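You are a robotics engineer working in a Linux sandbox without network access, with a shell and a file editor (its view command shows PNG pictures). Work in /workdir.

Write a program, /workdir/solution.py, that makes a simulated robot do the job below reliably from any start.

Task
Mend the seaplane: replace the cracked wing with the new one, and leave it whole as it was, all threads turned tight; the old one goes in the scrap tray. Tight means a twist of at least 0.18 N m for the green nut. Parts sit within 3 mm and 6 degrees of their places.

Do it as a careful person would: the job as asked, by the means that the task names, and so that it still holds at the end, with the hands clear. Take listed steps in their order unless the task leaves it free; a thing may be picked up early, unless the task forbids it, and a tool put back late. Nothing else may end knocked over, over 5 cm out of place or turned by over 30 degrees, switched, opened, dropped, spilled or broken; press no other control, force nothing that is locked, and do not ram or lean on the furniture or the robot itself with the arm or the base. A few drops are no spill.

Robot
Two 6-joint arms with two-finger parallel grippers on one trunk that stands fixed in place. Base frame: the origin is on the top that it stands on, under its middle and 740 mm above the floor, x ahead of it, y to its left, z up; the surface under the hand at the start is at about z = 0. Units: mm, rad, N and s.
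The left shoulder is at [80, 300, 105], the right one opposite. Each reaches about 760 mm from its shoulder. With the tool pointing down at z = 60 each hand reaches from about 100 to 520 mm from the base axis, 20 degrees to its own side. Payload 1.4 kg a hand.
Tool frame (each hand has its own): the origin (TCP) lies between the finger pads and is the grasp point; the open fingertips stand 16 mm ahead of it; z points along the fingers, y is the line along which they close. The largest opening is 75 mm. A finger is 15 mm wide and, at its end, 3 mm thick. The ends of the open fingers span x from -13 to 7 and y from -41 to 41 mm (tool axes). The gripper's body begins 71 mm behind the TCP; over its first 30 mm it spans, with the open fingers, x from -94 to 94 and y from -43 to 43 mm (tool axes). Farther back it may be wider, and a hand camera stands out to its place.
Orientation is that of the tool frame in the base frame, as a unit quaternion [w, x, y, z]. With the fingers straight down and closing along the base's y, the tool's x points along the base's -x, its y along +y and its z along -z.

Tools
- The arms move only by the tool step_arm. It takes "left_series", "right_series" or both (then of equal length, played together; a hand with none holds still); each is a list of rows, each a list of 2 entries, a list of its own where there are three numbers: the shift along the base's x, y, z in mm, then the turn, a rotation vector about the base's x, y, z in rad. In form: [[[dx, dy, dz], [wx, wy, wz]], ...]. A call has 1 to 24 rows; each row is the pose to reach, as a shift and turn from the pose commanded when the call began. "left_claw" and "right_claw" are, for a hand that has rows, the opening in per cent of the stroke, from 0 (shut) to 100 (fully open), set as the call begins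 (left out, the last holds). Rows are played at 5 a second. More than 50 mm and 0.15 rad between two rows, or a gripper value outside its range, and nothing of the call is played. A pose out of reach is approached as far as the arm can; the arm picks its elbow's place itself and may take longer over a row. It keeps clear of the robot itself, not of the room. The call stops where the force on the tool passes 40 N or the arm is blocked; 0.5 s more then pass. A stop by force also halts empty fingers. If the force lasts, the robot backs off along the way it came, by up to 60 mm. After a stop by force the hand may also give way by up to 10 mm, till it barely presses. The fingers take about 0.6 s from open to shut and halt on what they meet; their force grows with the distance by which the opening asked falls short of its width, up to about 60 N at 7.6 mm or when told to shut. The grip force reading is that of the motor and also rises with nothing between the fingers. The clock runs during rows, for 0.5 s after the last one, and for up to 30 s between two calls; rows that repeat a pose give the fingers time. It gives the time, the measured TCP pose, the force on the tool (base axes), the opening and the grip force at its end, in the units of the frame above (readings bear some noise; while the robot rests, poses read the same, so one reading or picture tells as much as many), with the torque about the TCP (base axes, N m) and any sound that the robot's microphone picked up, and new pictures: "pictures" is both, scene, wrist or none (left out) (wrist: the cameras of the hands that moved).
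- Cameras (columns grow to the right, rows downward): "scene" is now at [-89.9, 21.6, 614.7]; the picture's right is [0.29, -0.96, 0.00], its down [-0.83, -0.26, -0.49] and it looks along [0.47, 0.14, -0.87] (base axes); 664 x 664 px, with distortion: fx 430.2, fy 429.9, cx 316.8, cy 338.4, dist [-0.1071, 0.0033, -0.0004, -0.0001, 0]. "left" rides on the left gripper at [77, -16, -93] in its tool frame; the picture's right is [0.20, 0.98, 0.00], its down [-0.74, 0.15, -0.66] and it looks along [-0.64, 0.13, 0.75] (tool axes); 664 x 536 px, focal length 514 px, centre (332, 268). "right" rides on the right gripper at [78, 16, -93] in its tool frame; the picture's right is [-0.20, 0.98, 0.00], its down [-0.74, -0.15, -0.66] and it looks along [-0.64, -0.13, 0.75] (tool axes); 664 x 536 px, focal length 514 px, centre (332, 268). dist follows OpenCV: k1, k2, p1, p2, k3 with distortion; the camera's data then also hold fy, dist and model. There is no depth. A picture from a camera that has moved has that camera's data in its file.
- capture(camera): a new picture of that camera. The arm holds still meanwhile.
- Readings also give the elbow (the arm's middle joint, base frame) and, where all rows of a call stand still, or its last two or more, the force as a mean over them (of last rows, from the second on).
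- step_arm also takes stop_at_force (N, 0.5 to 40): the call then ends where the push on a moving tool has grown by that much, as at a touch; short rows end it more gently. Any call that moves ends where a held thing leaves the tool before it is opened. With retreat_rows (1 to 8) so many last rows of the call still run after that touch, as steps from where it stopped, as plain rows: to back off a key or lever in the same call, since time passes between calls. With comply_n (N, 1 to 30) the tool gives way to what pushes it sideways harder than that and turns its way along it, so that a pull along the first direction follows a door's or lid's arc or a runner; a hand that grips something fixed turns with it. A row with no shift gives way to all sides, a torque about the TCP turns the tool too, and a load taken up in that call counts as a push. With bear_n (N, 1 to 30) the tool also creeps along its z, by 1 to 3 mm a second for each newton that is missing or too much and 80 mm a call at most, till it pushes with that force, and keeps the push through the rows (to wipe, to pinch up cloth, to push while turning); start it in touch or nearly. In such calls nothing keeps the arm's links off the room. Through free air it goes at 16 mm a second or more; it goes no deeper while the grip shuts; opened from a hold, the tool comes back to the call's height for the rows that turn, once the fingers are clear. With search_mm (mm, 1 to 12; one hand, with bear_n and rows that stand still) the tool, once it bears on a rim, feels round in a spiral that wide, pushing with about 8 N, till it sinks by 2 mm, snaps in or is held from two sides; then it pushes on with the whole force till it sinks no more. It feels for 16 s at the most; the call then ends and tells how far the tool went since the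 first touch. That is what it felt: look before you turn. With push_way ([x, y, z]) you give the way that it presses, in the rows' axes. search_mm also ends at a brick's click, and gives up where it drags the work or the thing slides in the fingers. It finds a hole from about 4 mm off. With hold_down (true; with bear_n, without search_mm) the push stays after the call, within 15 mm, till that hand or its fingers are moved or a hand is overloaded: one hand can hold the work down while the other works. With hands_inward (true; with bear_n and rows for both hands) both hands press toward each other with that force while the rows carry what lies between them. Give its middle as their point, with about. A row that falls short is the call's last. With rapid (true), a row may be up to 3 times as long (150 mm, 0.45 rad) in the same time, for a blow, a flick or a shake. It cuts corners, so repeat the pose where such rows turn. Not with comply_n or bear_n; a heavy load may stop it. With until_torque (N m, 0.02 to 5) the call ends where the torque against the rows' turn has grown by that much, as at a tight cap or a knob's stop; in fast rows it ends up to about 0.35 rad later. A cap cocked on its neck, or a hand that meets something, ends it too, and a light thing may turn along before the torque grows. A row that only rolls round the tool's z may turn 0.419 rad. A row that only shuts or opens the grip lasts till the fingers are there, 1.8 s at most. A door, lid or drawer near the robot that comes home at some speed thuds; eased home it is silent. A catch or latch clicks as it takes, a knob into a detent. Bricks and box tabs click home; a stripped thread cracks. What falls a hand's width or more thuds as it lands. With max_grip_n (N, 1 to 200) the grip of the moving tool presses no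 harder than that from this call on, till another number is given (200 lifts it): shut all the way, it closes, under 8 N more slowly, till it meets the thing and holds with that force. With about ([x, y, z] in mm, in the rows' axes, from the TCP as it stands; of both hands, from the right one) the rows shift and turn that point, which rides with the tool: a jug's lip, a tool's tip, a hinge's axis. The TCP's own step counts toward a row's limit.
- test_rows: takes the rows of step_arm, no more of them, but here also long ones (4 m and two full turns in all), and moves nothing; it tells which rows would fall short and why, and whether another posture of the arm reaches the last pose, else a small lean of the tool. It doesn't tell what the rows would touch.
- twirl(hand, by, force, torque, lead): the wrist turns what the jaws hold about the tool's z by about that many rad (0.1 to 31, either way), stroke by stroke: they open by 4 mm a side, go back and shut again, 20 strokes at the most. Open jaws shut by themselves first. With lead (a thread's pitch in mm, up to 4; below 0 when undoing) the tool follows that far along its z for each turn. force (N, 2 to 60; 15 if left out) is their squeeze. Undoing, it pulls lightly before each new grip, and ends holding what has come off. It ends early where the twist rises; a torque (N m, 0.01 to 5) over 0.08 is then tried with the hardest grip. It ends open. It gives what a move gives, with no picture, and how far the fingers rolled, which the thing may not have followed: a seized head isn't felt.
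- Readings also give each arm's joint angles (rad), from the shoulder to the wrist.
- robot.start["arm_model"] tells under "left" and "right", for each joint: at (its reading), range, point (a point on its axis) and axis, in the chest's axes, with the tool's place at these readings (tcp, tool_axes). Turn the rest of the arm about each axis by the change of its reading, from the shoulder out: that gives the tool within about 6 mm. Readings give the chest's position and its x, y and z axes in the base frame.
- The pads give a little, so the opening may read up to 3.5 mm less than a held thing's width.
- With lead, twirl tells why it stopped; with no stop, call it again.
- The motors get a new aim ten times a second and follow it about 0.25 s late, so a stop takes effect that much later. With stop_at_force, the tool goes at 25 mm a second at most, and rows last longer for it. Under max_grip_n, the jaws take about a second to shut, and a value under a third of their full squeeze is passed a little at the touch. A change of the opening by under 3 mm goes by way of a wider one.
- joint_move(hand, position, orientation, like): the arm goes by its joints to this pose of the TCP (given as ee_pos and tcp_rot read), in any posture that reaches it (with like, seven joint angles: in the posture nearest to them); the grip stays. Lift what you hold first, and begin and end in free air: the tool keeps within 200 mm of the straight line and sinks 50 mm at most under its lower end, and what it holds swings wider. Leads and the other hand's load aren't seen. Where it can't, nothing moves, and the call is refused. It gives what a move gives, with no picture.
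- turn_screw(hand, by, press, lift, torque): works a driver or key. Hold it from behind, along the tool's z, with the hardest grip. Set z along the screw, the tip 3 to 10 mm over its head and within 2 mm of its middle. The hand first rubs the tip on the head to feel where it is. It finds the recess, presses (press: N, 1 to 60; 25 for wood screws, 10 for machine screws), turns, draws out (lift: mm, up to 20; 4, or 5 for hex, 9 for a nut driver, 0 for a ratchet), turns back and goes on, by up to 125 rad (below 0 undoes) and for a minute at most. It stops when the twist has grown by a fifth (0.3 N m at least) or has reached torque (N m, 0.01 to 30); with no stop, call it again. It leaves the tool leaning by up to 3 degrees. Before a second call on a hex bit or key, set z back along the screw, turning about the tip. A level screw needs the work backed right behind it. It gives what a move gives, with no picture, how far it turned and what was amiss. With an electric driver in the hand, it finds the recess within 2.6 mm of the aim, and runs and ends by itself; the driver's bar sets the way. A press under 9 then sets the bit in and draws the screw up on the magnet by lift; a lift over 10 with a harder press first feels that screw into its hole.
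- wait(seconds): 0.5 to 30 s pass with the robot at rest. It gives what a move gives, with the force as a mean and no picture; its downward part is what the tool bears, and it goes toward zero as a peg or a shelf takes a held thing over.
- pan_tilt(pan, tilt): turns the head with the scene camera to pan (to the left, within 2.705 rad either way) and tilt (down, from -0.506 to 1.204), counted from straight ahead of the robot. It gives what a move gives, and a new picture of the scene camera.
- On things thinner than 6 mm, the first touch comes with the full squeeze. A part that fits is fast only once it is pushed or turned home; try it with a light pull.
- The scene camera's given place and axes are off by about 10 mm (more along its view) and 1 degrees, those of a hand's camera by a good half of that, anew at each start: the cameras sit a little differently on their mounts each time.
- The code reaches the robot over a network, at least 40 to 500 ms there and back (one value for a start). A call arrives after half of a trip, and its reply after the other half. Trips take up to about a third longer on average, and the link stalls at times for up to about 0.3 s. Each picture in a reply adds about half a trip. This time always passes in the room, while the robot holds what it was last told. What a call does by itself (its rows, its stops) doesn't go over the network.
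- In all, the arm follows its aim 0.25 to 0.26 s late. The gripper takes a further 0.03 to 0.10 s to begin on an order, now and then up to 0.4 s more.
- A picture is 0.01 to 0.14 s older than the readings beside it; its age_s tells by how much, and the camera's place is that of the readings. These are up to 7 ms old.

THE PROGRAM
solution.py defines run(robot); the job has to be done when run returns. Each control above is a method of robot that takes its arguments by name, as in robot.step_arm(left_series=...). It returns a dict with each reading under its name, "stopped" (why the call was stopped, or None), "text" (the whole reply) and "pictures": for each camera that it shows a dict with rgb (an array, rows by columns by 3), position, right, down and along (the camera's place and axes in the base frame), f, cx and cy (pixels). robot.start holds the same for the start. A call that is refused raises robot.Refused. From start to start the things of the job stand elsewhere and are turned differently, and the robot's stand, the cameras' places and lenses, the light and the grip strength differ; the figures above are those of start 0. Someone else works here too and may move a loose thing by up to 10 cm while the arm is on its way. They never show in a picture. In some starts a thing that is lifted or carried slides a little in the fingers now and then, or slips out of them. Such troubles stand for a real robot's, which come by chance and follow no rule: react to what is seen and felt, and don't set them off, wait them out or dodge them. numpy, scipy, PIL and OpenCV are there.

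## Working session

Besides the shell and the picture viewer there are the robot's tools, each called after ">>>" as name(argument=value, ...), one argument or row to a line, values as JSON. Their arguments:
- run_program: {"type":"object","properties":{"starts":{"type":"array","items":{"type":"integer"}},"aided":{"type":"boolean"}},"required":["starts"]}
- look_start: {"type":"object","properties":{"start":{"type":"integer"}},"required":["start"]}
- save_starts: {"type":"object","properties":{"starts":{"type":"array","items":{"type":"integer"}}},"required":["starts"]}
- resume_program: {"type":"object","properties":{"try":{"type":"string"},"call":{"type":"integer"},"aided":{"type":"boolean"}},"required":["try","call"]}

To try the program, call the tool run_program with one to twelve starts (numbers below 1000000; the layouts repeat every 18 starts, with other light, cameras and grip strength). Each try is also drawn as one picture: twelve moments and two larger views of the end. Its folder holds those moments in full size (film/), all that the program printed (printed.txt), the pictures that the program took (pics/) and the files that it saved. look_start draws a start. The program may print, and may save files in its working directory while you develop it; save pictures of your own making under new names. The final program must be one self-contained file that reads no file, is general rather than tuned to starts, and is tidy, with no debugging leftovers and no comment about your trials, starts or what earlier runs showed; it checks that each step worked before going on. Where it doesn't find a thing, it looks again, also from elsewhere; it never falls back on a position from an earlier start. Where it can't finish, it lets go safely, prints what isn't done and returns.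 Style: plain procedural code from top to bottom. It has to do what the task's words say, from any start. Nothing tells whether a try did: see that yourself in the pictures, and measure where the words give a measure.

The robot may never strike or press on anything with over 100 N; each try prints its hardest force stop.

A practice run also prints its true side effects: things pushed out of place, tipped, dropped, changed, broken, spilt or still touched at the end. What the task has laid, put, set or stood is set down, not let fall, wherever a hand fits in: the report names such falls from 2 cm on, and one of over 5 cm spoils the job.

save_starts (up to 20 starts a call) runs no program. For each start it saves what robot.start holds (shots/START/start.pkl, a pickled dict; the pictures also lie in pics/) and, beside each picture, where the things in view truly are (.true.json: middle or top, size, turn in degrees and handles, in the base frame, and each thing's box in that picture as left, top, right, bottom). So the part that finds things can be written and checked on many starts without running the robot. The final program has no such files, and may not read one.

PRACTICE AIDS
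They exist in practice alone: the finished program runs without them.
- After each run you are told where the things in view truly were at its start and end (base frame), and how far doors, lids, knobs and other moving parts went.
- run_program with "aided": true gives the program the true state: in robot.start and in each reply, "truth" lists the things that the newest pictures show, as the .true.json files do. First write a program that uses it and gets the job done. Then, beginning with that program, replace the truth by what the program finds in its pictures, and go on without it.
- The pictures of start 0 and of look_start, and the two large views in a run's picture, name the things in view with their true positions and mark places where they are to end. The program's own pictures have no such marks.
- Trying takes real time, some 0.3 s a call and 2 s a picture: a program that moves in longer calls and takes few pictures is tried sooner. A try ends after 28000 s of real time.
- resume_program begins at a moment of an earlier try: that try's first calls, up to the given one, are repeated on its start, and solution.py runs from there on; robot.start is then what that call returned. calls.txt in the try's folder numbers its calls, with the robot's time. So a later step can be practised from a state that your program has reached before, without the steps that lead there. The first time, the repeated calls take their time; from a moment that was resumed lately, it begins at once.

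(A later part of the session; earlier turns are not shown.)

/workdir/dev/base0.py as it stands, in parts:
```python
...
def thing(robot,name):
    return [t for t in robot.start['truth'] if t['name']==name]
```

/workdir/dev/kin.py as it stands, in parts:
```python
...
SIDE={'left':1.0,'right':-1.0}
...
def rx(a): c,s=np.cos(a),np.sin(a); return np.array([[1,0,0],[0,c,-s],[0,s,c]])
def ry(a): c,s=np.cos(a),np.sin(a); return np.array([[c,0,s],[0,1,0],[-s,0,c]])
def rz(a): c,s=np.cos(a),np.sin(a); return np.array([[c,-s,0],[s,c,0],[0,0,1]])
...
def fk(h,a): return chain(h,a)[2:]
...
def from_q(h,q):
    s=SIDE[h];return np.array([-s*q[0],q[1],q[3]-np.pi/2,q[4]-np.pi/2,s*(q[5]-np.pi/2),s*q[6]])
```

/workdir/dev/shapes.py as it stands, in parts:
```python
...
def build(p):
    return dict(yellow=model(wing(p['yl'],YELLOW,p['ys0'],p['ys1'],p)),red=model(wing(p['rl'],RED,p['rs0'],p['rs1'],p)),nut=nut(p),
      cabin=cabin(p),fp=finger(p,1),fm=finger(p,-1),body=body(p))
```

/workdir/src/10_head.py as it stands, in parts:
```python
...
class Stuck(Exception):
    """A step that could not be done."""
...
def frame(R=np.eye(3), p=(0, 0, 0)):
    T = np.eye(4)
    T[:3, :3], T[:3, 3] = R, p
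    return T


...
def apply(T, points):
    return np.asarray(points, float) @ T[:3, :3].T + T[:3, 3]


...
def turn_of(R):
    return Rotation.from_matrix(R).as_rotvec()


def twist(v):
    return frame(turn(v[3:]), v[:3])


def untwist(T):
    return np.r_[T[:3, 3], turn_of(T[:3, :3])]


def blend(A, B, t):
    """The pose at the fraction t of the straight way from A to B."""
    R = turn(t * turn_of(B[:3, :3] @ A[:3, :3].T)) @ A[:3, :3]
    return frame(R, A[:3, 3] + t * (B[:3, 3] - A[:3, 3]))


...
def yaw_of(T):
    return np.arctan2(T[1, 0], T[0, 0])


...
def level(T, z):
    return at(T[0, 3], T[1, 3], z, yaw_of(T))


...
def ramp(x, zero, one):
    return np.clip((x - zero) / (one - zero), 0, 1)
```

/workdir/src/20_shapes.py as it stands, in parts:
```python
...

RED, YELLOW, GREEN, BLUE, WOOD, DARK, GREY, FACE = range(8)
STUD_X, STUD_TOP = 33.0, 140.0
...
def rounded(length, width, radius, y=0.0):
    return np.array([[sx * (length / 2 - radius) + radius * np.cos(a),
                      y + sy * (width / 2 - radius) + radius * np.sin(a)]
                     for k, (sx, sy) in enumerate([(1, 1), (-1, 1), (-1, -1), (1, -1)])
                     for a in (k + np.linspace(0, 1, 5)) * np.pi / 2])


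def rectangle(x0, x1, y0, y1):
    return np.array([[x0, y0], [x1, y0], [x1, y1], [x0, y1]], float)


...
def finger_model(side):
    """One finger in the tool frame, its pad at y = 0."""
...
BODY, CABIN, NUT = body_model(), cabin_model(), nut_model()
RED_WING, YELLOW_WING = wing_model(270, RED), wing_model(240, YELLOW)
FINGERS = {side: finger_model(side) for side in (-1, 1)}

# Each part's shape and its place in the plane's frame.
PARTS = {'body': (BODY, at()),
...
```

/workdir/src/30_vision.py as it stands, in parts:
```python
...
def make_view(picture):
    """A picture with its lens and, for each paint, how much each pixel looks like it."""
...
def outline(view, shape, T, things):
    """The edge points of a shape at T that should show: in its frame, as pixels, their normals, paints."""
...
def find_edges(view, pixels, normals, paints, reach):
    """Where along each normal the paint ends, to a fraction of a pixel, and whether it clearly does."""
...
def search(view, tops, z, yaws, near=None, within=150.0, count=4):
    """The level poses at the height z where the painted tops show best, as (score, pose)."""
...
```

```bash
cd /workdir; cat dev/t7.py dev/t7lib.py dev/t8.py dev/t9.py dev/mont.py; cat solution.py | tail -50; ls runs/004_start0 | head -30; cat shots/0/pics/000_scene.true.json
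```

```text
from ba import *
from scipy.optimize import least_squares
E=pickle.load(open('cal.pkl','rb'));MT=pickle.load(open('mounts.pkl','rb'))
def grav(h,a):
    pts,axs,p,R=chain(h,a)
    coms=[None,(pts[1]+pts[2])/2,(pts[2]+pts[3])/2,pts[3],pts[4],pts[4]+R@[5,0,70]];ms=[0,1.47,.98,.47,.4,.65]
    return np.array([sum(np.cross(coms[j]-pts[i],[0,0,-9.81e-3*ms[j]])@axs[i] for j in range(max(i,1),6)) for i in range(6)])
for key in list(MT)[:8]:
    h=key[1];L=[e for e in E if (e['run'],e['hand'])==key]
    Tc=[view_of(e)['T'] for e in L];Tr=[frame(quat(e['r'][h+'_tcp_rot']),e['r'][h+'_ee_pos']) for e in L]
    D=np.array([untwist(inv(mount(h))@inv(a)@b) for a,b in zip(Tr,Tc)]);m=mount(h)@twist(D.mean(0))
    A=[ik(h,*(lambda T:(T[:3,3],T[:3,:3]))(t@inv(m))) for t in Tc];G=[grav(h,a) for a in A]
    Lg=pickle.load(open(key[0]+'/log.pkl','rb'))
    Sg=[np.sign(a-from_q(h,Lg[e['i']-1][2][h+'_joint angles'])) for a,e in zip(A,L)]
    P0=plane_true(L[0]['truth'])
    print(key,'mount read',m[:3,3],D.std(0)*[1,1,1,57,57,57])
    for mode in (0,1,2,3):
        def res(x):
            o=[]
            for a,g,sg,e in zip(A,G,Sg,L):
                p,R=fk(h,a+x[:6]+(mode>0)*x[6:12]*g+(mode>1)*x[12:18]*sg+(mode>2)*x[27:33]*np.tanh(g/.1))
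                meas=P0@frame(rz(x[20]),[x[18],x[19],0])@inv(e['T'])@MT[key]@twist(x[21:27])
                o.append(np.r_[p-meas[:3,3],Rot.from_matrix(R@meas[:3,:3].T).as_rotvec()*150])
            return np.r_[np.ravel(o),x[6:18]*3,x[18:20]*.7,x[20]*50,x[21:24]*.5,x[24:27]*100,x[27:]*3]
        r=least_squares(res,np.zeros(33));x=r.x;o=r.fun[:6*len(L)].reshape(-1,6)
        print('  ',mode,'rms',o.std(0)*[1,1,1,.38,.38,.38],*([] if mode!=2 else ['\n      off',np.degrees(x[:6]),'comp',np.degrees(x[6:12]),'\n      back',np.degrees(x[12:18]),'mnt',x[21:27]*[1,1,1,57,57,57]]),*([np.degrees(x[27:])] if mode==3 else []))
print(np.mean(G,0),np.std(G,0))
from ba import *
from scipy.optimize import least_squares
def grav(h,a):
    pts,axs,p,R=chain(h,a)
    coms=[None,(pts[1]+pts[2])/2,(pts[2]+pts[3])/2,pts[3],pts[4],pts[4]+R@[5,0,70]];ms=[0,1.47,.98,.47,.4,.65]
    return np.array([sum(np.cross(coms[j]-pts[i],[0,0,-9.81e-3*ms[j]])@axs[i] for j in range(max(i,1),6)) for i in range(6)])
from ba import *
from scipy.optimize import least_squares
from t7lib import grav
E=pickle.load(open('cal.pkl','rb'));MT=pickle.load(open('mounts.pkl','rb'))
for key in [list(MT)[i] for i in (0,1,2,3,4,6,7)]:
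    h=key[1];L=[e for e in E if (e['run'],e['hand'])==key]
    Tc=[frame(np.array([e['pic'][k] for k in('right','down','along')]).T,e['pic']['position']) for e in L];Tr=[frame(quat(e['r'][h+'_tcp_rot']),e['r'][h+'_ee_pos']) for e in L]
    D=np.array([untwist(inv(mount(h))@inv(a)@b) for a,b in zip(Tr,Tc)]);m=mount(h)@twist(D.mean(0))
    IK=lambda T:ik(h,T[:3,3],T[:3,:3])
    A1=np.array([IK(t@inv(m)) for t in Tc]);A2=np.array([IK(t) for t in Tr]);A3=np.array([from_q(h,e['r'][h+'_joint angles']) for e in L])
    print(key,np.degrees((A1-A2).std(0)),np.degrees((A3-A2).std(0)))
    Lg=pickle.load(open(key[0]+'/log.pkl','rb'))
    P0=plane_true(L[0]['truth'])
    for nm,A in (('cam',A1),('tcp',A2),('q',A3),('tcp+q',(A2+A3)/2)):
        G=[grav(h,a) for a in A]
        Sg=[np.sign(a-from_q(h,Lg[e['i']-1][2][h+'_joint angles'])) for a,e in zip(A,L)]
        def res(x):
            o=[]
            for a,g,sg,e in zip(A,G,Sg,L):
                p,R=fk(h,a+x[:6]+x[6:12]*g+x[12:18]*sg)
                meas=P0@frame(rz(x[20]),[x[18],x[19],0])@inv(e['T'])@MT[key]@twist(x[21:27])
                o.append(np.r_[p-meas[:3,3],Rot.from_matrix(R@meas[:3,:3].T).as_rotvec()*150])
            return np.r_[np.ravel(o),x[6:12]*10,x[12:18]*3,x[18:20]*.7,x[20]*50,x[21:24]*.5,x[24:27]*100]
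        r=least_squares(res,np.zeros(27));x=r.x;o=r.fun[:6*len(L)].reshape(-1,6)
        print('  ',nm,'rms',o.std(0)*[1,1,1,.38,.38,.38],*([] if nm!='tcp' else ['comp',np.degrees(x[6:12]),'back',np.degrees(x[12:18]),'mnt',x[21:24]]))
import sys,glob,pickle,json,time
exec(''.join(open(f).read() for f in sorted(glob.glob('/workdir/src/[123]*.py'))))
np.set_printoptions(precision=2,suppress=True,linewidth=170)
ims=[]
for s in range(0,58):
    st=pickle.load(open(f'/workdir/shots/{s}/start.pkl','rb'));tr={t['name']:t for t in json.load(open(f'/workdir/shots/{s}/pics/000_scene.true.json'))['things']}
    v=make_view(st['pictures']['scene']);t0=time.time()
    tops=[(YELLOW,127,rounded(240,48,20)),BODY['tops'][0]]
    c=search(v,tops,0,np.arange(0,360,6)*DEG)
    group=[PARTS[n] for n in PARTS if n!='new wing']
    f=fit(v,group,c[0][1],[30,30,10,.015,.015,.2],reach=8)
    w=tr['yellow wing'];d=untwist(inv(at(*w['centre'][:2],0,w['yaw']*DEG))@f.pose)*[1,1,1,57,57,57]
    v['pose']=at(*w['centre'][:2],0,w['yaw']*DEG)@inv(f.pose)@v['pose']
    c2=search(v,RED_WING['tops'],19,np.arange(0,180,4)*DEG);w=tr['new wing']
    r=[(round(sc,2),round(np.hypot(*(T[:2,3]-w['centre'][:2])))) for sc,T in c2]
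    if s<18 or f.share<.7 or r[0][1]>8: print(s,[round(a[0],2) for a in c],f.count,round(f.share,2),d,r,round(time.time()-t0,1))
    if s in(2,4,7,13,14,16):
        im=np.dstack([from_above(v,v['rgb'][...,k],0) for k in (2,1,0)]);ims.append(cv2.resize((np.rot90(im,1)[:,::-1]*255).astype(np.uint8),None,fx=1.3,fy=1.3))
from mont import mont
mont(ims)
import sys,cv2,numpy as np
def mont(files,cols=3,out='/tmp/m.png',scale=1.0):
    ims=[cv2.imread(f) if isinstance(f,str) else f for f in files]
    if scale!=1: ims=[cv2.resize(i,None,fx=scale,fy=scale,interpolation=cv2.INTER_AREA if scale<1 else cv2.INTER_CUBIC) for i in ims]
    H=max(i.shape[0] for i in ims);W=max(i.shape[1] for i in ims)
    rows=(len(ims)+cols-1)//cols
    o=np.zeros((rows*H,min(cols,len(ims))*W,3),np.uint8)
    for k,i in enumerate(ims):
        i=i.copy()
        if isinstance(files[k],str): cv2.putText(i,files[k].split('/')[-1][:-4],(4,16),0,0.5,(255,0,255),1)
        o[k//cols*H:k//cols*H+i.shape[0],k%cols*W:k%cols*W+i.shape[1]]=i
    cv2.imwrite(out,o)
if __name__=='__main__':
    mont(sys.argv[3:],int(sys.argv[1]),scale=float(sys.argv[2]))
    if show: print(len(LOG)-1,name,'->',r['text'])
    pickle.dump(LOG,open('log.pkl','wb'))
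    return r
def pose(h):
    q=S[h+'_tcp_rot']
    return np.array(S[h+'_ee_pos'],float),Rot.from_quat([q[1],q[2],q[3],q[0]]).as_matrix()
def down(yaw,lean=0,az=None):
    az=yaw if az is None else az
    ax=np.array([np.sin(np.radians(az)),-np.cos(np.radians(az)),0])
    return Rot.from_rotvec(ax*np.radians(lean)).as_matrix()@Rot.from_euler('z',np.radians(yaw)).as_matrix()@np.diag([-1.,1,-1])
def shift(robot,h,d,w=(0,0,0),step=30,hold=0,show=False,**kw):
    d=np.array(d,float);w=np.array(w,float)
    n=int(max(1,np.ceil(np.linalg.norm(d)/step),np.ceil(np.linalg.norm(w)/0.13)))
    rows=[[list(map(float,d*(i+1)/n)),list(map(float,w*(i+1)/n))] for i in range(n)]
    rows+=[rows[-1]]*hold
    return call(robot,'step_arm',show=show,**{h+'_series':rows},**kw)
def goto(robot,h,p,R,**kw):
    p0,R0=pose(h)
    r=shift(robot,h,np.array(p)-p0,Rot.from_matrix(R@R0.T).as_rotvec(),**kw)
    p1,R1=pose(h)
    print(len(LOG)-1,h,'err',p1-p,np.degrees(Rot.from_matrix(R1@R.T).as_rotvec()),'F',S[h+'_force'],r['stopped'])
    return r
def thing(robot,name):
    return [t for t in robot.start['truth'] if t['name']==name]
def run(robot):
    S.update(robot.start)
    rng=np.random.default_rng(int(robot.start['pictures']['scene']['f']*10))
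    w=thing(robot,'yellow wing')[0];c=np.array(w['centre'])
    pickle.dump(robot.start,open('start.pkl','wb'))
    for h in ('left','right'):
        s=SIDE[h]
        goto(robot,h,[360,280*s,240],down(0,30))
        n=0;prev=None
        while n<30:
            p=c+[rng.uniform(-90,70),rng.uniform(-90,90),0];p[2]=rng.uniform(175,250) if rng.random()<0.5 else rng.uniform(175,190)
            az=np.degrees(np.arctan2(p[1]-300*s,p[0]-60))
            R=Rot.from_rotvec(rng.normal(0,0.12,3)).as_matrix()@down(az+rng.uniform(-110,110),rng.uniform(0,25),az)
            if margin(h,p,R)<1 or p[0]>400 or p[0]<130: continue
            cp=p+R@[77.6,-16*s,-93.7];al=R@[-.643,.133*s,.754];dn=R@[-.7388,.1527*s,-.6565];rt=np.cross(dn,al)
            v=c-cp;u=514*(v@rt)/(v@al);vv=514*(v@dn)/(v@al)
            if abs(u)>130 or not -200<vv<0: continue
            a=ik(h,p,R)
            if prev is not None and abs(a[5]-prev[5])>1.6: continue
            p0,R0=pose(h)
            if min(margin(h,p0+(p-p0)*t,Rot.from_rotvec(Rot.from_matrix(R@R0.T).as_rotvec()*t).as_matrix()@R0) for t in (.25,.5,.75))<0: continue
            prev=a;n+=1
            goto(robot,h,p,R,pictures='wrist',hold=1,**{h+'_claw':float(rng.choice([100,100,100,80,60,40,20,0]))})
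        p0,R0=pose(h);az=np.degrees(np.arctan2(p0[1]-300*s,p0[0]-60))
        goto(robot,h,[p0[0],p0[1],250],down(az,35))
        goto(robot,h,[360,300*s,240],down(0,30))
calls.txt
film
film.png
im001_left.png
im002_left.png
im003_left.png
im004_left.png
im005_left.png
im006_left.png
im007_left.png
im008_left.png
im009_left.png
im010_left.png
im011_left.png
im012_left.png
im013_left.png
im014_left.png
im015_left.png
im016_left.png
im017_left.png
im018_left.png
im019_left.png
im020_left.png
im021_left.png
im022_left.png
im023_left.png
im024_left.png
im025_left.png
im026_left.png
im027_left.png
{"time_s": 0.0, "things": [{"name": "seaplane body", "centre": [259.0, 82.0, 70.0], "size": [138.0, 237.0, 140.0], "yaw": -70.0, "tilt": 0, "foot_top_z": [0.0, 140.0], "box": [309, 232, 402, 390]}, {"name": "new wing", "centre": [385.0, 329.0, 19.0], "size": [270.0, 48.0, 10.0], "yaw": 33.0, "tilt": 0, "foot_top_z": [14.0, 24.0], "box": [217, 188, 266, 298]}, {"name": "cabin block", "centre": [228.0, 71.0, 100.0], "size": [94.0, 42.0, 36.0], "yaw": -70.0, "tilt": 0, "foot_top_z": [82.0, 118.0], "box": [323, 325, 392, 338]}, {"name": "yellow wing", "centre": [228.0, 71.0, 123.0], "size": [240.0, 48.0, 10.0], "yaw": -70.0, "tilt": 0, "foot_top_z": [118.0, 128.0], "box": [269, 290, 445, 329]}, {"name": "green nut", "centre": [217.0, 102.0, 136.0], "size": [27.0, 31.0, 16.0], "yaw": -70.0, "tilt": 0, "foot_top_z": [128.0, 144.0], "box": [323, 292, 344, 318]}, {"name": "green nut", "centre": [239.0, 40.0, 136.0], "size": [27.0, 31.0, 16.0], "yaw": -70.0, "tilt": 0, "foot_top_z": [128.0, 144.0], "box": [371, 290, 394, 315]}, {"name": "cracked wing", "centre": [228.0, 71.0, 77.0], "size": [270.0, 48.0, 10.0], "yaw": -70.0, "tilt": 0, "foot_top_z": [72.0, 82.0], "box": [261, 314, 448, 347]},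 {"name": "scrap", "top": [355.0, -120.0, 4.0], "size": [104.0, 314.0], "yaw": -90.0}, {"name": "wing rest", "centre": [385.0, 329.0, 7.0], "size": [64.0, 182.0, 14.0], "yaw": -57.0, "tilt": 0, "foot_top_z": [0.0, 14.0], "box": [216, 203, 268, 285]}, {"name": "scrap tray", "centre": [355.0, -120.0, 14.0], "size": [110.0, 320.0, 28.0], "yaw": -90.0, "tilt": 0, "foot_top_z": [0.0, 28.0], "box": [433, 232, 524, 410]}, {"name": "seaplane leaflet", "centre": [645.0, 175.0, 133.0], "size": [420.0, 193.0, 265.0], "yaw": -87.0, "tilt": 0, "foot_top_z": [0.0, 265.0], "box": [247, 22, 503, 223]}]}
```

View /workdir/start0/pics/000_scene.png

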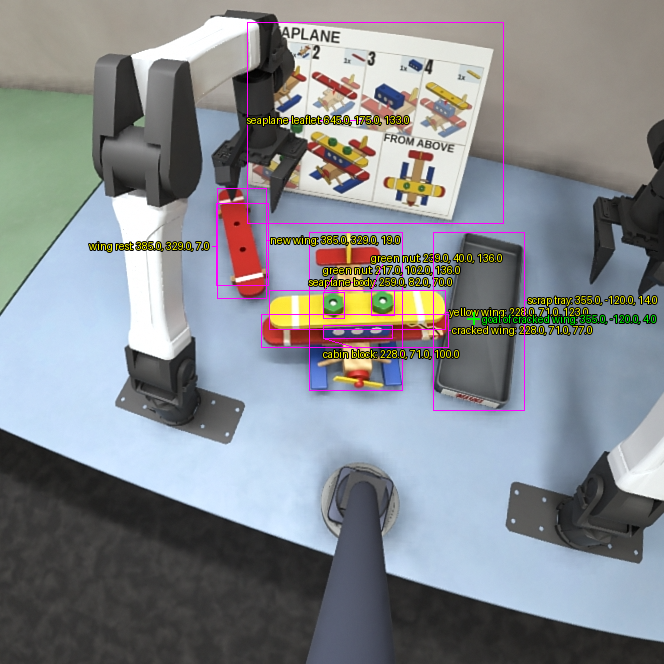

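```bash
cd /workdir/dev; cat > t10.py <<'E'
from kin import *
import pickle,json
np.set_printoptions(precision=1,suppress=True,linewidth=170)
e=[]
for s in range(58):
    st=pickle.load(open(f'/workdir/shots/{s}/start.pkl','rb'))
    for h in SIDE:
        p,R=fk(h,from_q(h,st[h+'_joint angles']));e.append(p-st[h+'_ee_pos'])
    tr={t['name']:t for t in json.load(open(f'/workdir/shots/{s}/pics/000_scene.true.json'))['things']}
    if s<20: print(s,*[(n[:7],[int(c) for c in tr[n]['centre'][:2]],int(tr[n]['yaw'])) for n in ('yellow wing','new wing','scrap tray','seaplane leaflet') if n in tr],st['head pan, tilt'])
print(np.abs(e).max(0))
E
python3 t10.py; cat t6.py | head -40
```

```text
0 ('yellow ', [228, 71], -70) ('new win', [385, 329], 33) ('scrap t', [355, -120], -90) ('seaplan', [645, 175], -87) [0.298, 1.058]
1 ('yellow ', [180, -6], -91) ('new win', [233, 191], 5) ('scrap t', [355, -220], -90) ('seaplan', [663, -27], -90) [-0.002, 1.049]
2 ('yellow ', [253, -20], -117) ('new win', [251, 180], 9) ('scrap t', [355, -270], -90) ('seaplan', [639, -60], -89) [-0.136, 1.108]
3 ('yellow ', [289, 31], -79) ('new win', [380, 294], 0) ('scrap t', [355, -170], -90) ('seaplan', [654, -31], -88) [0.176, 0.871]
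4 ('yellow ', [206, -45], -126) ('new win', [189, 152], 7) ('scrap t', [305, -320], -90) ('seaplan', [606, -68], -89) [-0.138, 1.054]
5 ('yellow ', [302, -1], -112) ('new win', [229, 175], 2) ('scrap t', [355, -270], -90) ('seaplan', [625, 29], -88) [-0.112, 1.066]
6 ('yellow ', [217, 24], -93) ('new win', [248, 197], -21) ('scrap t', [355, -270], -90) ('seaplan', [642, -26], -89) [0.087, 1.063]
7 ('yellow ', [319, 16], -63) ('new win', [294, 267], -14) ('scrap t', [355, -170], -90) ('seaplan', [638, 88], -89) [0.171, 0.908]
8 ('yellow ', [249, -47], -116) ('new win', [223, 144], 6) ('scrap t', [355, -270], -90) ('seaplan', [615, 67], -82) [-0.044, 0.948]
9 ('yellow ', [253, -8], -76) ('new win', [325, 165], 8) ('scrap t', [355, -270], -90) ('seaplan', [637, -55], -90) [0.063, 1.121]
10 ('yellow ', [177, 32], -93) ('new win', [326, 206], -18) ('scrap t', [355, -270], -90) ('seaplan', [604, 52], -95) [-0.089, 1.049]
11 ('yellow ', [164, 66], -93) ('new win', [376, 278], -7) ('scrap t', [355, -170], -90) ('seaplan', [637, 100], -92) [0.086, 1.023]
12 ('yellow ', [165, 29], -103) ('new win', [300, 247], 9) ('scrap t', [305, -220], -90) ('seaplan', [564, 129], -88) [0.052, 1.152]
13 ('yellow ', [301, 82], -95) ('new win', [271, 227], 5) ('scrap t', [355, -170], -90) ('seaplan', [614, 165], -98) [-0.066, 1.021]
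14 ('yellow ', [267, 69], -55) ('new win', [300, 299], -9) ('scrap t', [355, -170], -90) ('seaplan', [651, 123], -89) [0.14, 0.967]
15 ('yellow ', [352, -100], -101) ('new win', [221, 155], 0) ('scrap t', [355, -270], -90) ('seaplan', [646, -41], -94) [0.0, 0.974]
16 ('yellow ', [313, 114], -129) ('new win', [285, 331], -20) ('scrap t', [305, -120], -90) ('seaplan', [602, 63], -89) [0.36, 1.075]
17 ('yellow ', [215, 39], -126) ('new win', [325, 260], 18) ('scrap t', [355, -220], -90) ('seaplan', [646, -28], -92) [0.045, 1.066]
18 ('yellow ', [228, 71], -70) ('new win', [385, 329], 33) ('scrap t', [355, -120], -90) ('seaplan', [645, 175], -87) [0.253, 0.922]
19 ('yellow ', [180, -6], -91) ('new win', [233, 191], 5) ('scrap t', [355, -220], -90) ('seaplan', [663, -27], -90) [0.068, 0.963]
[0.5 0.7 0.6]
from ba import *
from mont import mont
E=pickle.load(open('cal.pkl','rb'))
sets={}
for e in E: sets.setdefault((e['run'],e['hand']),[]).append((e,e['r'][e['hand']+'_grip_width']))
for s in range(58):
    st=pickle.load(open(f'../shots/{s}/start.pkl','rb'))
    for h in ('left','right'):
        if s not in (0,1,8,17): sets[(s,h)]=[(dict(pic={k:v for k,v in st['pictures'][h].items() if k!='rgb'},file=f'../shots/{s}/pics/000_{h}.png'),st[h+'_grip_width'])]
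keys=[k for k in PAR if k.startswith('f') and k not in('f3z','f3b','f0z','f0y','f2z','f1f','f2f','f0o','f1o','f2o')]
par=dict(PAR)
T=pickle.load(open('mounts.pkl','rb'))
for rnd,reach in enumerate((6,4,3,3)):
    M=build(par);G=[]
    for k,L in sets.items():
        obs=[]
        for e,w in L[::2]:
            v=view_of(e);parts=[('fp',M['fp'],at(y=w/2)),('fm',M['fm'],at(y=-w/2))];world=[(n,m,T[k]@X) for n,m,X in parts]
            for j,(n,m,X) in enumerate(parts):
                o=outline(v,world,j);u,ok=find_edges(v,o,reach);ok&=(o['P'][:,2]>-44)&(o['uv'][:,1]<470);obs.append((n,X,o['idx'][ok],o['n3'][ok],u[ok],o['n'][ok]))
        T0=inv(mount(k[1]));A=np.zeros((6,6));A[:3,:3]=A[3:,3:]=np.eye(3);c=mount(k[1])[:3,3]
        A[:3,3:]=np.array([[0,c[2],-c[1]],[-c[2],0,c[0]],[c[1],-c[0],0]])
        I=A.T@np.diag([1/9]*3+[1/.008**2]*3)@A*(8 if reach<10 else 200)
        G.append(dict(T=T[k],obs=obs,prior=(I,T0)))
    par,sd=ba(par,keys,G,scale=max(.6,reach/5),iters=5,sigma=1.0)
    for k,g in zip(sets,G): T[k]=g['T']
print({k:f'{par[k]:.2f}~{sd[k]:.2f}' for k in keys})
D=np.array([untwist(inv(mount(k[1]))@inv(T[k])) for k in sets])*[1,1,1,57.3,57.3,57.3]
print(D.mean(0),D.std(0));print(D[:12])
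json.dump(par,open('par.json','w'));pickle.dump(T,open('mounts.pkl','wb'))
ims=[]
for k in [list(sets)[i] for i in (0,1,2,3,20,31)]:
    e,w=sets[k][-1];v=view_of(e);ims.append(draw(v,[('fp',M['fp'],T[k]@at(y=w/2)),('fm',M['fm'],T[k]@at(y=-w/2))],reach=2))
mont(ims)
```

```bash
cd /workdir; cat > src/40_arm.py <<'E'
# ---------------------------------------------------------------- the arms' geometry

LOWEST = np.radians([-140, -88, -88, -176, -88, -118])
HIGHEST = np.radians([140, 118, 85, -2, 88, 118])
DOWN = np.diag([-1.0, 1.0, -1.0])
WRIST_TO_TCP = np.array([44, 0, 166.3])
UPPER_ARM, FOREARM = 264.03, np.array([245.0, 0, 60])
PLAY = 0.11 * DEG
OPEN = 75.0


def foot(hand):
    return np.array([60, 300 * SIDE[hand], 0.0])


def tool_pose(hand, a):
    """The tool's pose at these joint angles."""
    pitch = np.cumsum(a[1:4])
    wrist = [20, 0, 105] + ry(pitch[0]) @ [0, 0, UPPER_ARM] + ry(pitch[1]) @ FOREARM + ry(pitch[2]) @ [0, 0, -74]
    R = rz(a[0]) @ ry(pitch[2]) @ rx(a[4]) @ rz(a[5]) @ DOWN
    return frame(R, foot(hand) + rz(a[0]) @ wrist + R @ WRIST_TO_TCP)


def joints(hand, T):
    """The joint angles for a pose of the tool; beyond its reach the arm is stretched."""
    wrist = T[:3, 3] - T[:3, :3] @ WRIST_TO_TCP - foot(hand)
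    swing = np.arctan2(wrist[1], wrist[0])
    M = rz(-swing) @ T[:3, :3] @ DOWN
    pitch = np.arctan2(M[0, 2], M[2, 2])
    x, z = np.hypot(*wrist[:2]) - 20 + 74 * np.sin(pitch), wrist[2] - 105 + 74 * np.cos(pitch)
    upper, fore, far = UPPER_ARM, np.linalg.norm(FOREARM), np.hypot(x, z)
    shoulder = np.arctan2(x, z) - np.arccos(np.clip((upper ** 2 + far ** 2 - fore ** 2) / (2 * upper * far), -1, 1))
    elbow = (np.arccos(np.clip((far ** 2 - upper ** 2 - fore ** 2) / (2 * upper * fore), -1, 1))
             - np.arctan2(FOREARM[0], FOREARM[2]))
    return np.array([swing, shoulder, elbow, pitch - shoulder - elbow,
                     np.arcsin(np.clip(-M[1, 2], -1, 1)), np.arctan2(M[1, 0], M[1, 1])])


def bend(a, offsets, play):
    """What the true joint angles have more than the motors read: offsets, play and the wrist's sag."""
    return offsets + [play, 0, 0, -0.6 * DEG * np.sin(a[1:4].sum()), -0.6 * DEG * np.sin(a[4]), 0]


def motor_angles(hand, T):
    a = joints(hand, T)
    return a - bend(a, job.arm[hand].offsets, job.arm[hand].play)


def true_pose(hand, a):
    return tool_pose(hand, a + bend(a, job.arm[hand].offsets, job.arm[hand].play))


def spare(hand, T):
    """How far the joints stay from their stops at a pose (rad)."""
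    a = motor_angles(hand, T)
    return min((a - LOWEST).min(), (HIGHEST - a).min(), a[2] + 60 * DEG)


def where(hand):
    return true_pose(hand, job.arm[hand].angles)


def hand_points(width):
    """Points on the fingers and the gripper's body (tool frame), and the room that each needs."""
    points = []
    for z, back, thick in ((16, -5, 3), (6, -15, 5), (-8, -28, 8), (-22, -40, 14), (-38, -55, 20), (-55, -70, 25)):
        for side in (-1, 1):
            points += [[x, side * (width / 2 + 4), z] for x in np.linspace(back, 6, 2 + int(-back / 14))]
            points += [[6, side * (width / 2 + thick), z], [6, side * width / 2, z]]
    points += [[x, y, z] for x in np.linspace(-94, 94, 13) for y in np.linspace(-45, 45, 7) for z in (-71, -110)]
    points += [[x, y, -160] for x in (-100, -44, 20, 94) for y in (-55, 0, 55)]
    points = np.array(points)
    return points, 10 * ramp(points[:, 2], 0, -50)


def shape_points(shape):
    return np.array([[x, y, z] for x0, x1, y0, y1, z0, z1 in shape['boxes']
                     for x in np.linspace(x0, x1, 2 + int((x1 - x0) / 12)) for y in (y0, 0, y1) for z in (z0, z1)])


def distance(points, but=()):
    """Each point's distance from the nearest known thing."""
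    nearest = np.full(len(points), 1000.0)
    for name, pose in job.pose.items():
        if name not in but:
            local, boxes = apply(inv(pose), points)[:, None], SHAPES[name]['boxes']
            beyond = np.maximum(boxes[:, 0::2] - local, local - boxes[:, 1::2])
            nearest = np.minimum(nearest, (np.linalg.norm(np.maximum(beyond, 0), axis=2)
                                           + np.minimum(beyond.max(2), 0)).min(1))
    return nearest


def clearance(T, points, need=0.0, but=()):
    """The least room that points of the tool frame have to spare at the pose T."""
    points = apply(T, points)
    return (np.minimum(distance(points, but), points[:, 2]) - need).min()


# ---------------------------------------------------------------- moving

def take_in(reply):
    """Note a reply's readings."""
    job.now = reply
    for hand in HANDS:
        arm, side = job.arm[hand], SIDE[hand]
        q, (w, x, y, z) = reply[hand + '_joint angles'], reply[hand + '_tcp_rot']
        by_joints = tool_pose(hand, np.array([-side * q[0], q[1], q[3] - np.pi / 2, q[4] - np.pi / 2,
                                              side * (q[5] - np.pi / 2), side * q[6]]))
        read = blend(frame(Rotation.from_quat([x, y, z, w]).as_matrix()), by_joints, 0.5)
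        read[:3, 3] = reply[hand + '_ee_pos']
        angles = joints(hand, read)
        arm.play = float(np.clip(arm.play - (angles[0] - arm.angles[0]), -PLAY, PLAY))
        arm.angles, arm.width = angles, reply[hand + '_grip_width']
    return reply


def order(tool, **how):
    return take_in(getattr(job.robot, tool)(**how))


def play_rows(hand, path, width=None, **how):
    """Play a list of motor angles, one a row; gives why it stopped early, if it did."""
    if width is not None:
        how[hand + '_claw'] = float(np.clip(100 * width / OPEN, 0, 100))
    poses = [tool_pose(hand, a) for a in path]
    while poses:
        start, rows = tool_pose(hand, job.arm[hand].angles), []
        while poses and len(rows) < 24 and (not rows or gap(start, poses[0])[1] < 1.5):
            T = poses.pop(0)
            rows.append([(T[:3, 3] - start[:3, 3]).tolist(), turn_of(T[:3, :3] @ start[:3, :3].T).tolist()])
        stopped = order('step_arm', **{hand + '_series': rows}, **how)['stopped']
        if stopped:
            return stopped
    return None


def glide(hand, goal, step=20.0, rest=0, **how):
    """Take the tool straight to a pose."""
    here = where(hand)
    far, angle = gap(here, goal)
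    count = int(max(far / step, angle / 0.1)) + 1
    path = [motor_angles(hand, blend(here, goal, (k + 1) / count)) for k in range(count)]
    return play_rows(hand, path + path[-1:] * rest, **how)


def settle(hand, goal, within=0.7, tries=6):
    """Correct until the tool has come to a pose, against the joints' friction."""
    for _ in range(tries):
        far, angle = gap(where(hand), goal)
        if far < within and angle < within * 0.7 * DEG:
            return True
        if glide(hand, goal, 8.0):
            break
    return False


def set_jaws(hand, width, **how):
    return play_rows(hand, [job.arm[hand].angles] * 3, width, **how)


def swing_path(hand, corners):
    """Motor angles in short steps through the given ones."""
    path = []
    for a, b in zip(corners, corners[1:]):
        poses = [tool_pose(hand, a + (b - a) * t) for t in np.linspace(0, 1, 9)]
        far, angle = 8 * np.max([gap(A, B) for A, B in zip(poses, poses[1:])], axis=0)
        count = int(max(far / 25, angle / 0.1)) + 1
        path += [a + (b - a) * (k + 1) / count for k in range(count)]
    return path


def travel(hand, goal, width=None):
    """Take the tool, with what it holds, to a pose in free air, over the things on the table."""
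    arm = job.arm[hand]
    points, need = hand_points(max(arm.width, width or 0))
    if arm.load:
        carried = apply(arm.grip, shape_points(SHAPES[arm.load]))
        points, need = np.vstack([points, carried]), np.r_[need, np.zeros(len(carried))]
    start, end = arm.angles, motor_angles(hand, goal)
    room = [clearance(true_pose(hand, a), points, need, [arm.load]) for a in (start, end)]
    best = None
    for first, last in sorted(((i, j) for i in (0, 6, 13, 22, 34) for j in (0, 6, 13, 22, 34)), key=sum):
        raised = [a - [0, lift * DEG, 0, 0, 0, 0] for a, lift in ((start, first), (end, last))]
        corners = [start] + raised[:1] * (first > 0) + raised[1:] * (last > 0) + [end]
        path = swing_path(hand, corners)
        worst = np.inf
        for a in path[:-1]:
            T = true_pose(hand, a)
            wanted = min(25, room[0] - 1 + 0.2 * gap(T, where(hand))[0], room[1] - 1 + 0.2 * gap(T, goal)[0])
            worst = min(worst, clearance(T, points, need, [arm.load]) - wanted)
            if best and worst < best[0]:
                break
        if best is None or worst > best[0]:
            best = worst, path
        if worst >= 0:
            break
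    if best[0] < -15:
        raise Stuck(f'the {hand} hand has no free way')
    return play_rows(hand, best[1], width)


def park(hand):
    """Fold the arm away to its own side."""
    travel(hand, true_pose(hand, np.radians([75 * SIDE[hand], -25, 25, -35, 0, 0])))


E
python3 - <<'E'
import glob,pickle
exec(''.join(open(f).read() for f in sorted(glob.glob('/workdir/src/[1234]*.py'))))
np.set_printoptions(precision=2,suppress=True,linewidth=170)
a=np.radians([75,-25,25,-35,0,0]);print(tool_pose('left',a),joints('left',tool_pose('left',a))/DEG)
a=np.radians([-35,45,-25,-35,10,100]);print(joints('right',tool_pose('right',a))/DEG)
E
sed -n 1,40p dev/data.py
```

```text
[[ -0.21  -0.97   0.15 126.05]
 [ -0.79   0.26   0.55 546.51]
 [ -0.57   0.    -0.82 182.21]
 [  0.     0.     0.     1.  ]] [ 75. -25.  25. -35.   0.   0.]
[-35.  45. -25. -35.  10. 100.]
from shapes import *
import pickle,glob,json
np.set_printoptions(precision=2,suppress=True,linewidth=170)
def quat(q): return Rot.from_quat([q[1],q[2],q[3],q[0]]).as_matrix()
def load_run(d):
    L=pickle.load(open(d+'/log.pkl','rb'));st=pickle.load(open(d+'/start.pkl','rb'));out=[]
    for i,(name,kw,r,pics) in enumerate(L):
        for c,p in pics.items():
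            if c!='scene': out.append(dict(run=d,i=i,hand=c,pic=p,file=f'{d}/im{i:03d}_{c}.png',r=r,truth=st['truth']))
    return out
def view_of(e):
    return make_view(dict(e['pic'],rgb=cv2.imread(e['file'])[:,:,::-1]))
def plane_true(truth):
    w=[t for t in truth if t['name']=='yellow wing'][0]
    n=[t['centre'][:2] for t in truth if t['name']=='green nut']
    return frame(rz(np.radians(w['yaw'])),[*((np.sum(n,0)+w['centre'][:2])/3),0])
def mount(h):
    s=SIDE[h];R=np.array([[.2027*s,.9792,0],[-.7388,.1527*s,-.6565],[-.6428,.1332*s,.7544]]).T
    u,_,vt=np.linalg.svd(R);return frame(u@vt,[77.6,-16*s,-93.7])
def at(x=0,y=0,z=0): return frame(p=[x,y,z])
def draw(view,world,ks=None,scale=1,reach=None):
    im=(view['rgb'][:,:,::-1]*255).astype(np.uint8).copy()
    im=cv2.resize(im,None,fx=scale,fy=scale,interpolation=cv2.INTER_CUBIC)
    for k in (range(len(world)) if ks is None else ks):
        o=outline(view,world,k)
        ok=find_edges(view,o,reach)[1] if reach else np.ones(len(o['uv']),bool)
        for u,g in zip(o['uv'],ok): cv2.circle(im,tuple(((u+.5)*scale*16-8).astype(int)),20,(255,255,0) if g else (255,0,255),-1,cv2.LINE_AA,4)
    return im
def fit_pose(view,parts,T,others=(),reaches=(70,70,50,40,25,15,8,4,3,3)):
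    """parts: list of (name,model,T root<-part); T camera<-root"""
    for reach in reaches:
        world=[(n,m,T@X) for n,m,X in parts]+list(others)
        P=[];U=[];N=[]
        for k,(n,m,X) in enumerate(parts):
            o=outline(view,world,k);u,ok=find_edges(view,o,reach)
            P.append(apply(X,o['P'][ok]));U.append(u[ok]);N.append(o['n'][ok])
        P,U,N=map(np.vstack,(P,U,N))
        if len(P)<10: return T,0,9
        for it in range(4):
            res=lambda v:((project(view,apply(T@twist(v),P))-U)*N).sum(1)
```

```bash
cd /workdir; python3 - <<'E'
import re
s=open('src/40_arm.py').read()
s=s.replace("[75 * SIDE[hand], -25, 25, -35, 0, 0]","[75 * SIDE[hand], -35, 20, -25, 0, 0]")
open('src/40_arm.py','w').write(s)
s=open('src/20_shapes.py').read()
i=s.index("# Each part's shape")
s=s[:i]+'''TRAY = dict(tops=[(OTHER, 24, rounded(320, 110, 10))],
            boxes=np.array([(-160, 160, -55, -52, 0, 28), (-160, 160, 52, 55, 0, 28), (-160, 160, -55, 55, 0, 4),
                            (-160, -157, -55, 55, 0, 28), (157, 160, -55, 55, 0, 28)], float))
LEAFLET = dict(tops=[(OTHER, 0, rectangle(0, 50, -210, 210))],
               boxes=np.array([(0.25 * z, 200, -210, 210, z, z + 30) for z in range(0, 265, 30)], float))
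REST = dict(boxes=np.array([(-91, 91, -32, 32, 0, 14)], float))
POLE = dict(boxes=np.array([(-55, 55, -55, 55, 0, 40), (-35, 35, -35, 35, 0, 700),
                            (20, 100, 200, 400, 0, 10), (20, 100, -400, -200, 0, 10),
                            (15, 110, 255, 345, 0, 150), (15, 110, -345, -255, 0, 150)], float))
SHAPES = {'body': BODY, 'cracked wing': RED_WING, 'new wing': RED_WING, 'cabin': CABIN, 'yellow wing': YELLOW_WING,
          'first nut': NUT, 'second nut': NUT, 'tray': TRAY, 'leaflet': LEAFLET, 'rest': REST, 'robot': POLE}

# Each part's place in the plane's frame.
PLACES = {'body': at(), 'cracked wing': at(z=77), 'new wing': at(z=77), 'cabin': at(z=100), 'yellow wing': at(z=123),
          'first nut': at(-STUD_X, 0, 136), 'second nut': at(STUD_X, 0, 136)}


'''
s=s.replace("RED, YELLOW, GREEN, BLUE, WOOD, DARK, GREY, FACE = range(8)","RED, YELLOW, GREEN, BLUE, WOOD, DARK, GREY, FACE, OTHER = range(9)")
s=s.replace("FINGERS = {side: finger_model(side) for side in (-1, 1)}\n\n","FINGERS = {side: finger_model(side) for side in (-1, 1)}\n")
open('src/20_shapes.py','w').write(s)
E
cat > src/50_see.py <<'E'
# ---------------------------------------------------------------- looking

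def usual_mount(hand):
    s = SIDE[hand]
    u, _, vt = np.linalg.svd(np.array([[0.2027 * s, 0.9792, 0], [-0.7388, 0.1527 * s, -0.6565],
                                       [-0.6428, 0.1332 * s, 0.7544]]).T)
    return frame(u @ vt, (77.6, -16 * s, -93.7))


def jaws(hand):
    return [(FINGERS[side], at(y=side * job.arm[hand].width / 2)) for side in (-1, 1)]


def hand_view(hand):
    """A new picture of a hand's camera, placed where the camera truly is."""
    view = make_view(order('capture', camera=hand)['pictures'][hand])
    mount = job.arm[hand].mount
    view['pose'] = where(hand) @ mount
    view['fingers'] = [(shape, inv(mount) @ X) for shape, X in jaws(hand)]
    return view


def scene_view(point):
    """Turn the head toward a point; its picture, placed where the camera truly is."""
    pan = np.arctan2(point[1], point[0] + 60)
    tilt = min(1.2, np.arctan2(615, np.hypot(point[0] + 90, point[1])))
    view = make_view(order('pan_tilt', pan=float(pan), tilt=float(tilt))['pictures']['scene'])
    view['pose'] = view['pose'] @ job.scene_mount
    return view


def plane_group():
    """The body and the parts on it, each with its place in the plane's frame."""
    return [(SHAPES[name], inv(job.pose['body']) @ job.pose[name]) for name in job.on_plane]


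def put_plane(pose):
    shift = level(pose, 0) @ inv(job.pose['body'])
    for name in job.on_plane:
        job.pose[name] = shift @ job.pose[name]


def others(but):
    """The known parts that may hide others, with their poses."""
    return [(SHAPES[name], pose) for name, pose in job.pose.items() if name in PLACES and name not in but]


def view_pose(hand, point, far, roll, sway=0.0, least_lean=12):
    """A pose from which the hand's camera sees a point, or None."""
    swing = np.arctan2(*(point - foot(hand))[1::-1])
    points, need = hand_points(OPEN)
    for lean in range(least_lean, 50, 4):
        R = rz(swing) @ ry(-lean * DEG) @ rx(sway * DEG) @ rz(roll * DEG) @ DOWN
        T = frame(R, point - R @ [-15, 0, far])
        while clearance(T, points, need) < job.leeway and T[2, 3] < 400:
            T = T @ at(z=-5)
        if spare(hand, T) > 6 * DEG:
            return T
    return None


def sight_plane(view, doubt):
    """Fit the plane in a picture whose place is known to about `doubt` mm; None if it doesn't show well."""
    group, guess = plane_group(), job.pose['body']
    spread = [doubt] * 3 + [doubt / 250] * 3
    reach = min(90, 4 + 2 * doubt * view['focal'][0] / np.linalg.norm(view['pose'][:3, 3] - guess[:3, 3] - [0, 0, 100]))
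    best = fit(view, group, guess, spread, others(job.on_plane), reach)
    if best.share < 0.6:
        tops = [(paint, X[2, 3] + z, apply(X, np.c_[shape, 0 * shape[:, 0]])[:, :2])
                for part, X in group for paint, z, shape in part['tops']]
        for _, pose in search(view, tops, 0, yaw_of(guess) + np.arange(-48, 49, 4) * DEG, guess[:2, 3], count=3):
            found = fit(view, group, pose, spread, others(job.on_plane), max(reach / 2, 10))
            best = max(best, found, key=lambda f: f.count * f.share)
    return best if best.share > 0.45 and best.count > 50 else None


def solve_offsets(sightings):
    """Find the joints' offsets and the plane's place that best explain how the hands saw the plane."""
    middle, start = at(z=100), job.pose['body']

    def misses(x):
        plane, rows = start @ at(x[12], x[13], 0, x[14]), []
        for hand, a, play, seen in sightings:
            offsets = x[:6] if hand == 'left' else x[6:12]
            camera = tool_pose(hand, a + bend(a, offsets, play)) @ job.arm[hand].mount
            rows.append(untwist(inv(plane @ middle) @ camera @ seen @ middle) / ([0.5] * 3 + [0.25 * DEG] * 3))
        return np.r_[np.ravel(rows), x[:12] / (2.5 * DEG), x[12:] / [30, 30, 0.1]]

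    x = np.r_[job.arm['left'].offsets, job.arm['right'].offsets, 0, 0, 0]
    for scale in (8.0, 2.0):
        x = least_squares(misses, x, loss='cauchy', f_scale=scale, x_scale=[0.003] * 12 + [1, 1, 0.003]).x
    job.arm['left'].offsets, job.arm['right'].offsets = x[:6], x[6:12]
    put_plane(start @ at(x[12], x[13], 0, x[14]))
    return misses(x)[:-15].reshape(-1, 6)


def calibrate():
    """Look at the plane from many sides with each hand, to learn where the hands and cameras truly are."""
    sightings = []
    for hand in HANDS:
        arm, mounts, seen = job.arm[hand], [], 0
        for far, roll, sway, lean in VIEWS:
            job.leeway = 50 if seen == 0 else 35 if seen < 3 else 22
            goal = view_pose(hand, apply(job.pose['body'], [0, 0, 105]), far, roll * SIDE[hand], sway, lean)
            if goal is None:
                continue
            travel(hand, goal, OPEN)
            view = hand_view(hand)
            fingers = fit(dict(view, pose=usual_mount(hand), fingers=[]), jaws(hand), at(),
                          [4, 4, 4, 0.004, 0.004, 0.004], reach=30)
            if fingers.share > 0.4:
                mounts.append(untwist(fingers.pose))
                arm.mount = inv(twist(np.median(mounts, axis=0))) @ usual_mount(hand)
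                view['fingers'] = [(shape, inv(arm.mount) @ X) for shape, X in jaws(hand)]
            found = sight_plane(view, 25 if seen == 0 else 10 if seen < 3 else 4)
            if found:
                seen += 1
                sightings.append((hand, arm.angles, arm.play, inv(view['pose']) @ found.pose))
                job.misses = solve_offsets(sightings)
        if seen < 4 or not mounts:
            raise Stuck(f'the {hand} hand could not get a good look at the plane')
        park(hand)


VIEWS = [(130, 0, 0, 20), (110, -50, 12, 16), (90, -100, 0, 8), (120, -75, -18, 30), (80, -10, -15, 8),
         (120, 45, 15, 30), (90, 100, 0, 8), (110, 75, -12, 16), (80, 25, 8, 12)]


E
cat > dev/hook.py <<'E'
# ---- dev hook
import pickle, time, traceback, os
np.set_printoptions(precision=2, suppress=True, linewidth=200)
LOGF = open('log.txt', 'w'); CALLS = []; DRAW = [True]
def log(*a): print(f'[{len(CALLS)}]', *a, file=LOGF, flush=True)
def D6(T): return untwist(T) * [1, 1, 1, 57.3, 57.3, 57.3]
_order = order
def order(tool, **how):
    r = _order(tool, **how)
    CALLS.append((tool, how, {k: v for k, v in r.items() if k != 'pictures'}))
    if r.get('stopped') or tool in ('twirl',): log(tool, {k: v for k, v in how.items() if 'series' not in k}, '->', r.get('stopped'), '|', ' '.join(l for l in r['text'].split('\n') if not l.startswith(('left_', 'right_', 'chest', 'head', 'time_s', 'truth')))[:500])
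    return r
_fit = fit; NF = [0]
def draw_fit(view, group, pose, others=()):
    im = (view['rgb'][:, :, ::-1] * 255).astype(np.uint8).copy(); cam = inv(view['pose'])
    things = [(s, cam @ pose @ X) for s, X in group] + [(s, cam @ X) for s, X in others] + view['fingers']
    for s, X in group:
        _, px, n, paints = outline(view, s, cam @ pose @ X, things)
        if len(px):
            q, ok = find_edges(view, px, n, paints, 3); ok &= np.abs(((q - px) * n).sum(1)) < 1.3
            for u, g in zip(px, ok): cv2.circle(im, tuple((u * 16).astype(int)), 20, (255, 255, 0) if g else (255, 0, 255), -1, cv2.LINE_AA, 4)
    return im
def fit(view, group, guess, spread, others=(), reach=12, prior=None):
    f = _fit(view, group, guess, spread, others, reach, prior); NF[0] += 1
    log(f'   fit#{NF[0]} n{len(group)} reach {int(reach)} {f.count}/{f.expected}={f.share:.2f} d', D6(inv(guess) @ f.pose), 'sd', f.doubt * [1, 1, 1, 57, 57, 57])
    if DRAW[0]: cv2.imwrite(f'f{NF[0]:03d}.jpg', draw_fit(view, group, f.pose, others))
    return f
def truth(name): return [t for t in job.now.get('truth', []) if t['name'] == name]
def show_truth(*names):
    log('  TRUTH', [(t['name'], t.get('centre'), t.get('yaw'), t.get('tilt')) for t in job.now.get('truth', []) if 'centre' in t and (not names or t['name'] in names)])
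def state(hand, goal=None):
    n = job.now
    log('  ', hand, 't', n['time_s'], 'pos', where(hand)[:3, 3], 'err' if goal is not None else '', '' if goal is None else np.r_[where(hand)[:3, 3] - goal[:3, 3], turn_of(where(hand)[:3, :3] @ goal[:3, :3].T) / DEG], 'F', n[hand + '_force'], 'M', n[hand + '_moment'], 'w', n[hand + '_grip_width'], n[hand + '_grip_force'])
def guarded(f):
    def run(robot):
        t0 = time.time()
        try: f(robot)
        except Exception: log(traceback.format_exc()); print('EXC', traceback.format_exc()[-300:])
        finally:
            log('END real', round(time.time() - t0), 'cpu', round(time.process_time()), 'sim', job.now['time_s']); pickle.dump(CALLS, open('calls.pkl', 'wb'))
    return run
E
cat > dev/e0.py <<'E'
def begin(robot):
    job.robot, job.scene_mount, job.leeway = robot, at(), 30
    job.arm = {hand: SimpleNamespace(offsets=np.zeros(6), play=0.0, angles=np.zeros(6), width=OPEN,
                                     mount=usual_mount(hand), load=None, grip=None) for hand in HANDS}
    job.pose = {'robot': at()}
    job.on_plane = [name for name in PLACES if name != 'new wing']
    take_in(robot.start)
    view = make_view(robot.start['pictures']['scene'])
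    c = search(view, [(YELLOW, 127, rounded(240, 48, 20)), BODY['tops'][0]], 0, np.arange(0, 360, 6) * DEG)
    f = fit(view, [(SHAPES[n], PLACES[n]) for n in job.on_plane], c[0][1], [30, 30, 10, .015, .015, .2], reach=8)
    for n in job.on_plane: job.pose[n] = level(f.pose, 0) @ PLACES[n]
    for hand in HANDS:
        glide(hand, frame(ry(-30 * DEG) @ DOWN, (370, 300 * SIDE[hand], 210)))
        park(hand)
    calibrate()
    log('offsets', job.arm['left'].offsets / DEG, job.arm['right'].offsets / DEG); log('misses\n', job.misses)
    log('mounts', [D6(inv(usual_mount(h)) @ job.arm[h].mount) for h in HANDS])
    log('plane', job.pose['body'][:2, 3], yaw_of(job.pose['body']) / DEG, [(t['centre'], t['yaw']) for t in robot.start.get('truth', []) if t['name'] in ('yellow wing', 'green nut')])
E
cat > dev/e1.py <<'E'
@guarded
def run(robot):
    begin(robot)
    scene_view([300,0])
E
cat > build.sh <<'E'
#!/bin/bash
# usage: build.sh [dev files...]
cd /workdir; cat src/*.py > solution.py; for f in "$@"; do cat dev/$f.py >> solution.py; done; python3 -m py_compile solution.py && wc -l solution.py
E
chmod +x build.sh; ./build.sh hook e0 e1
```

```text
837 solution.py
```

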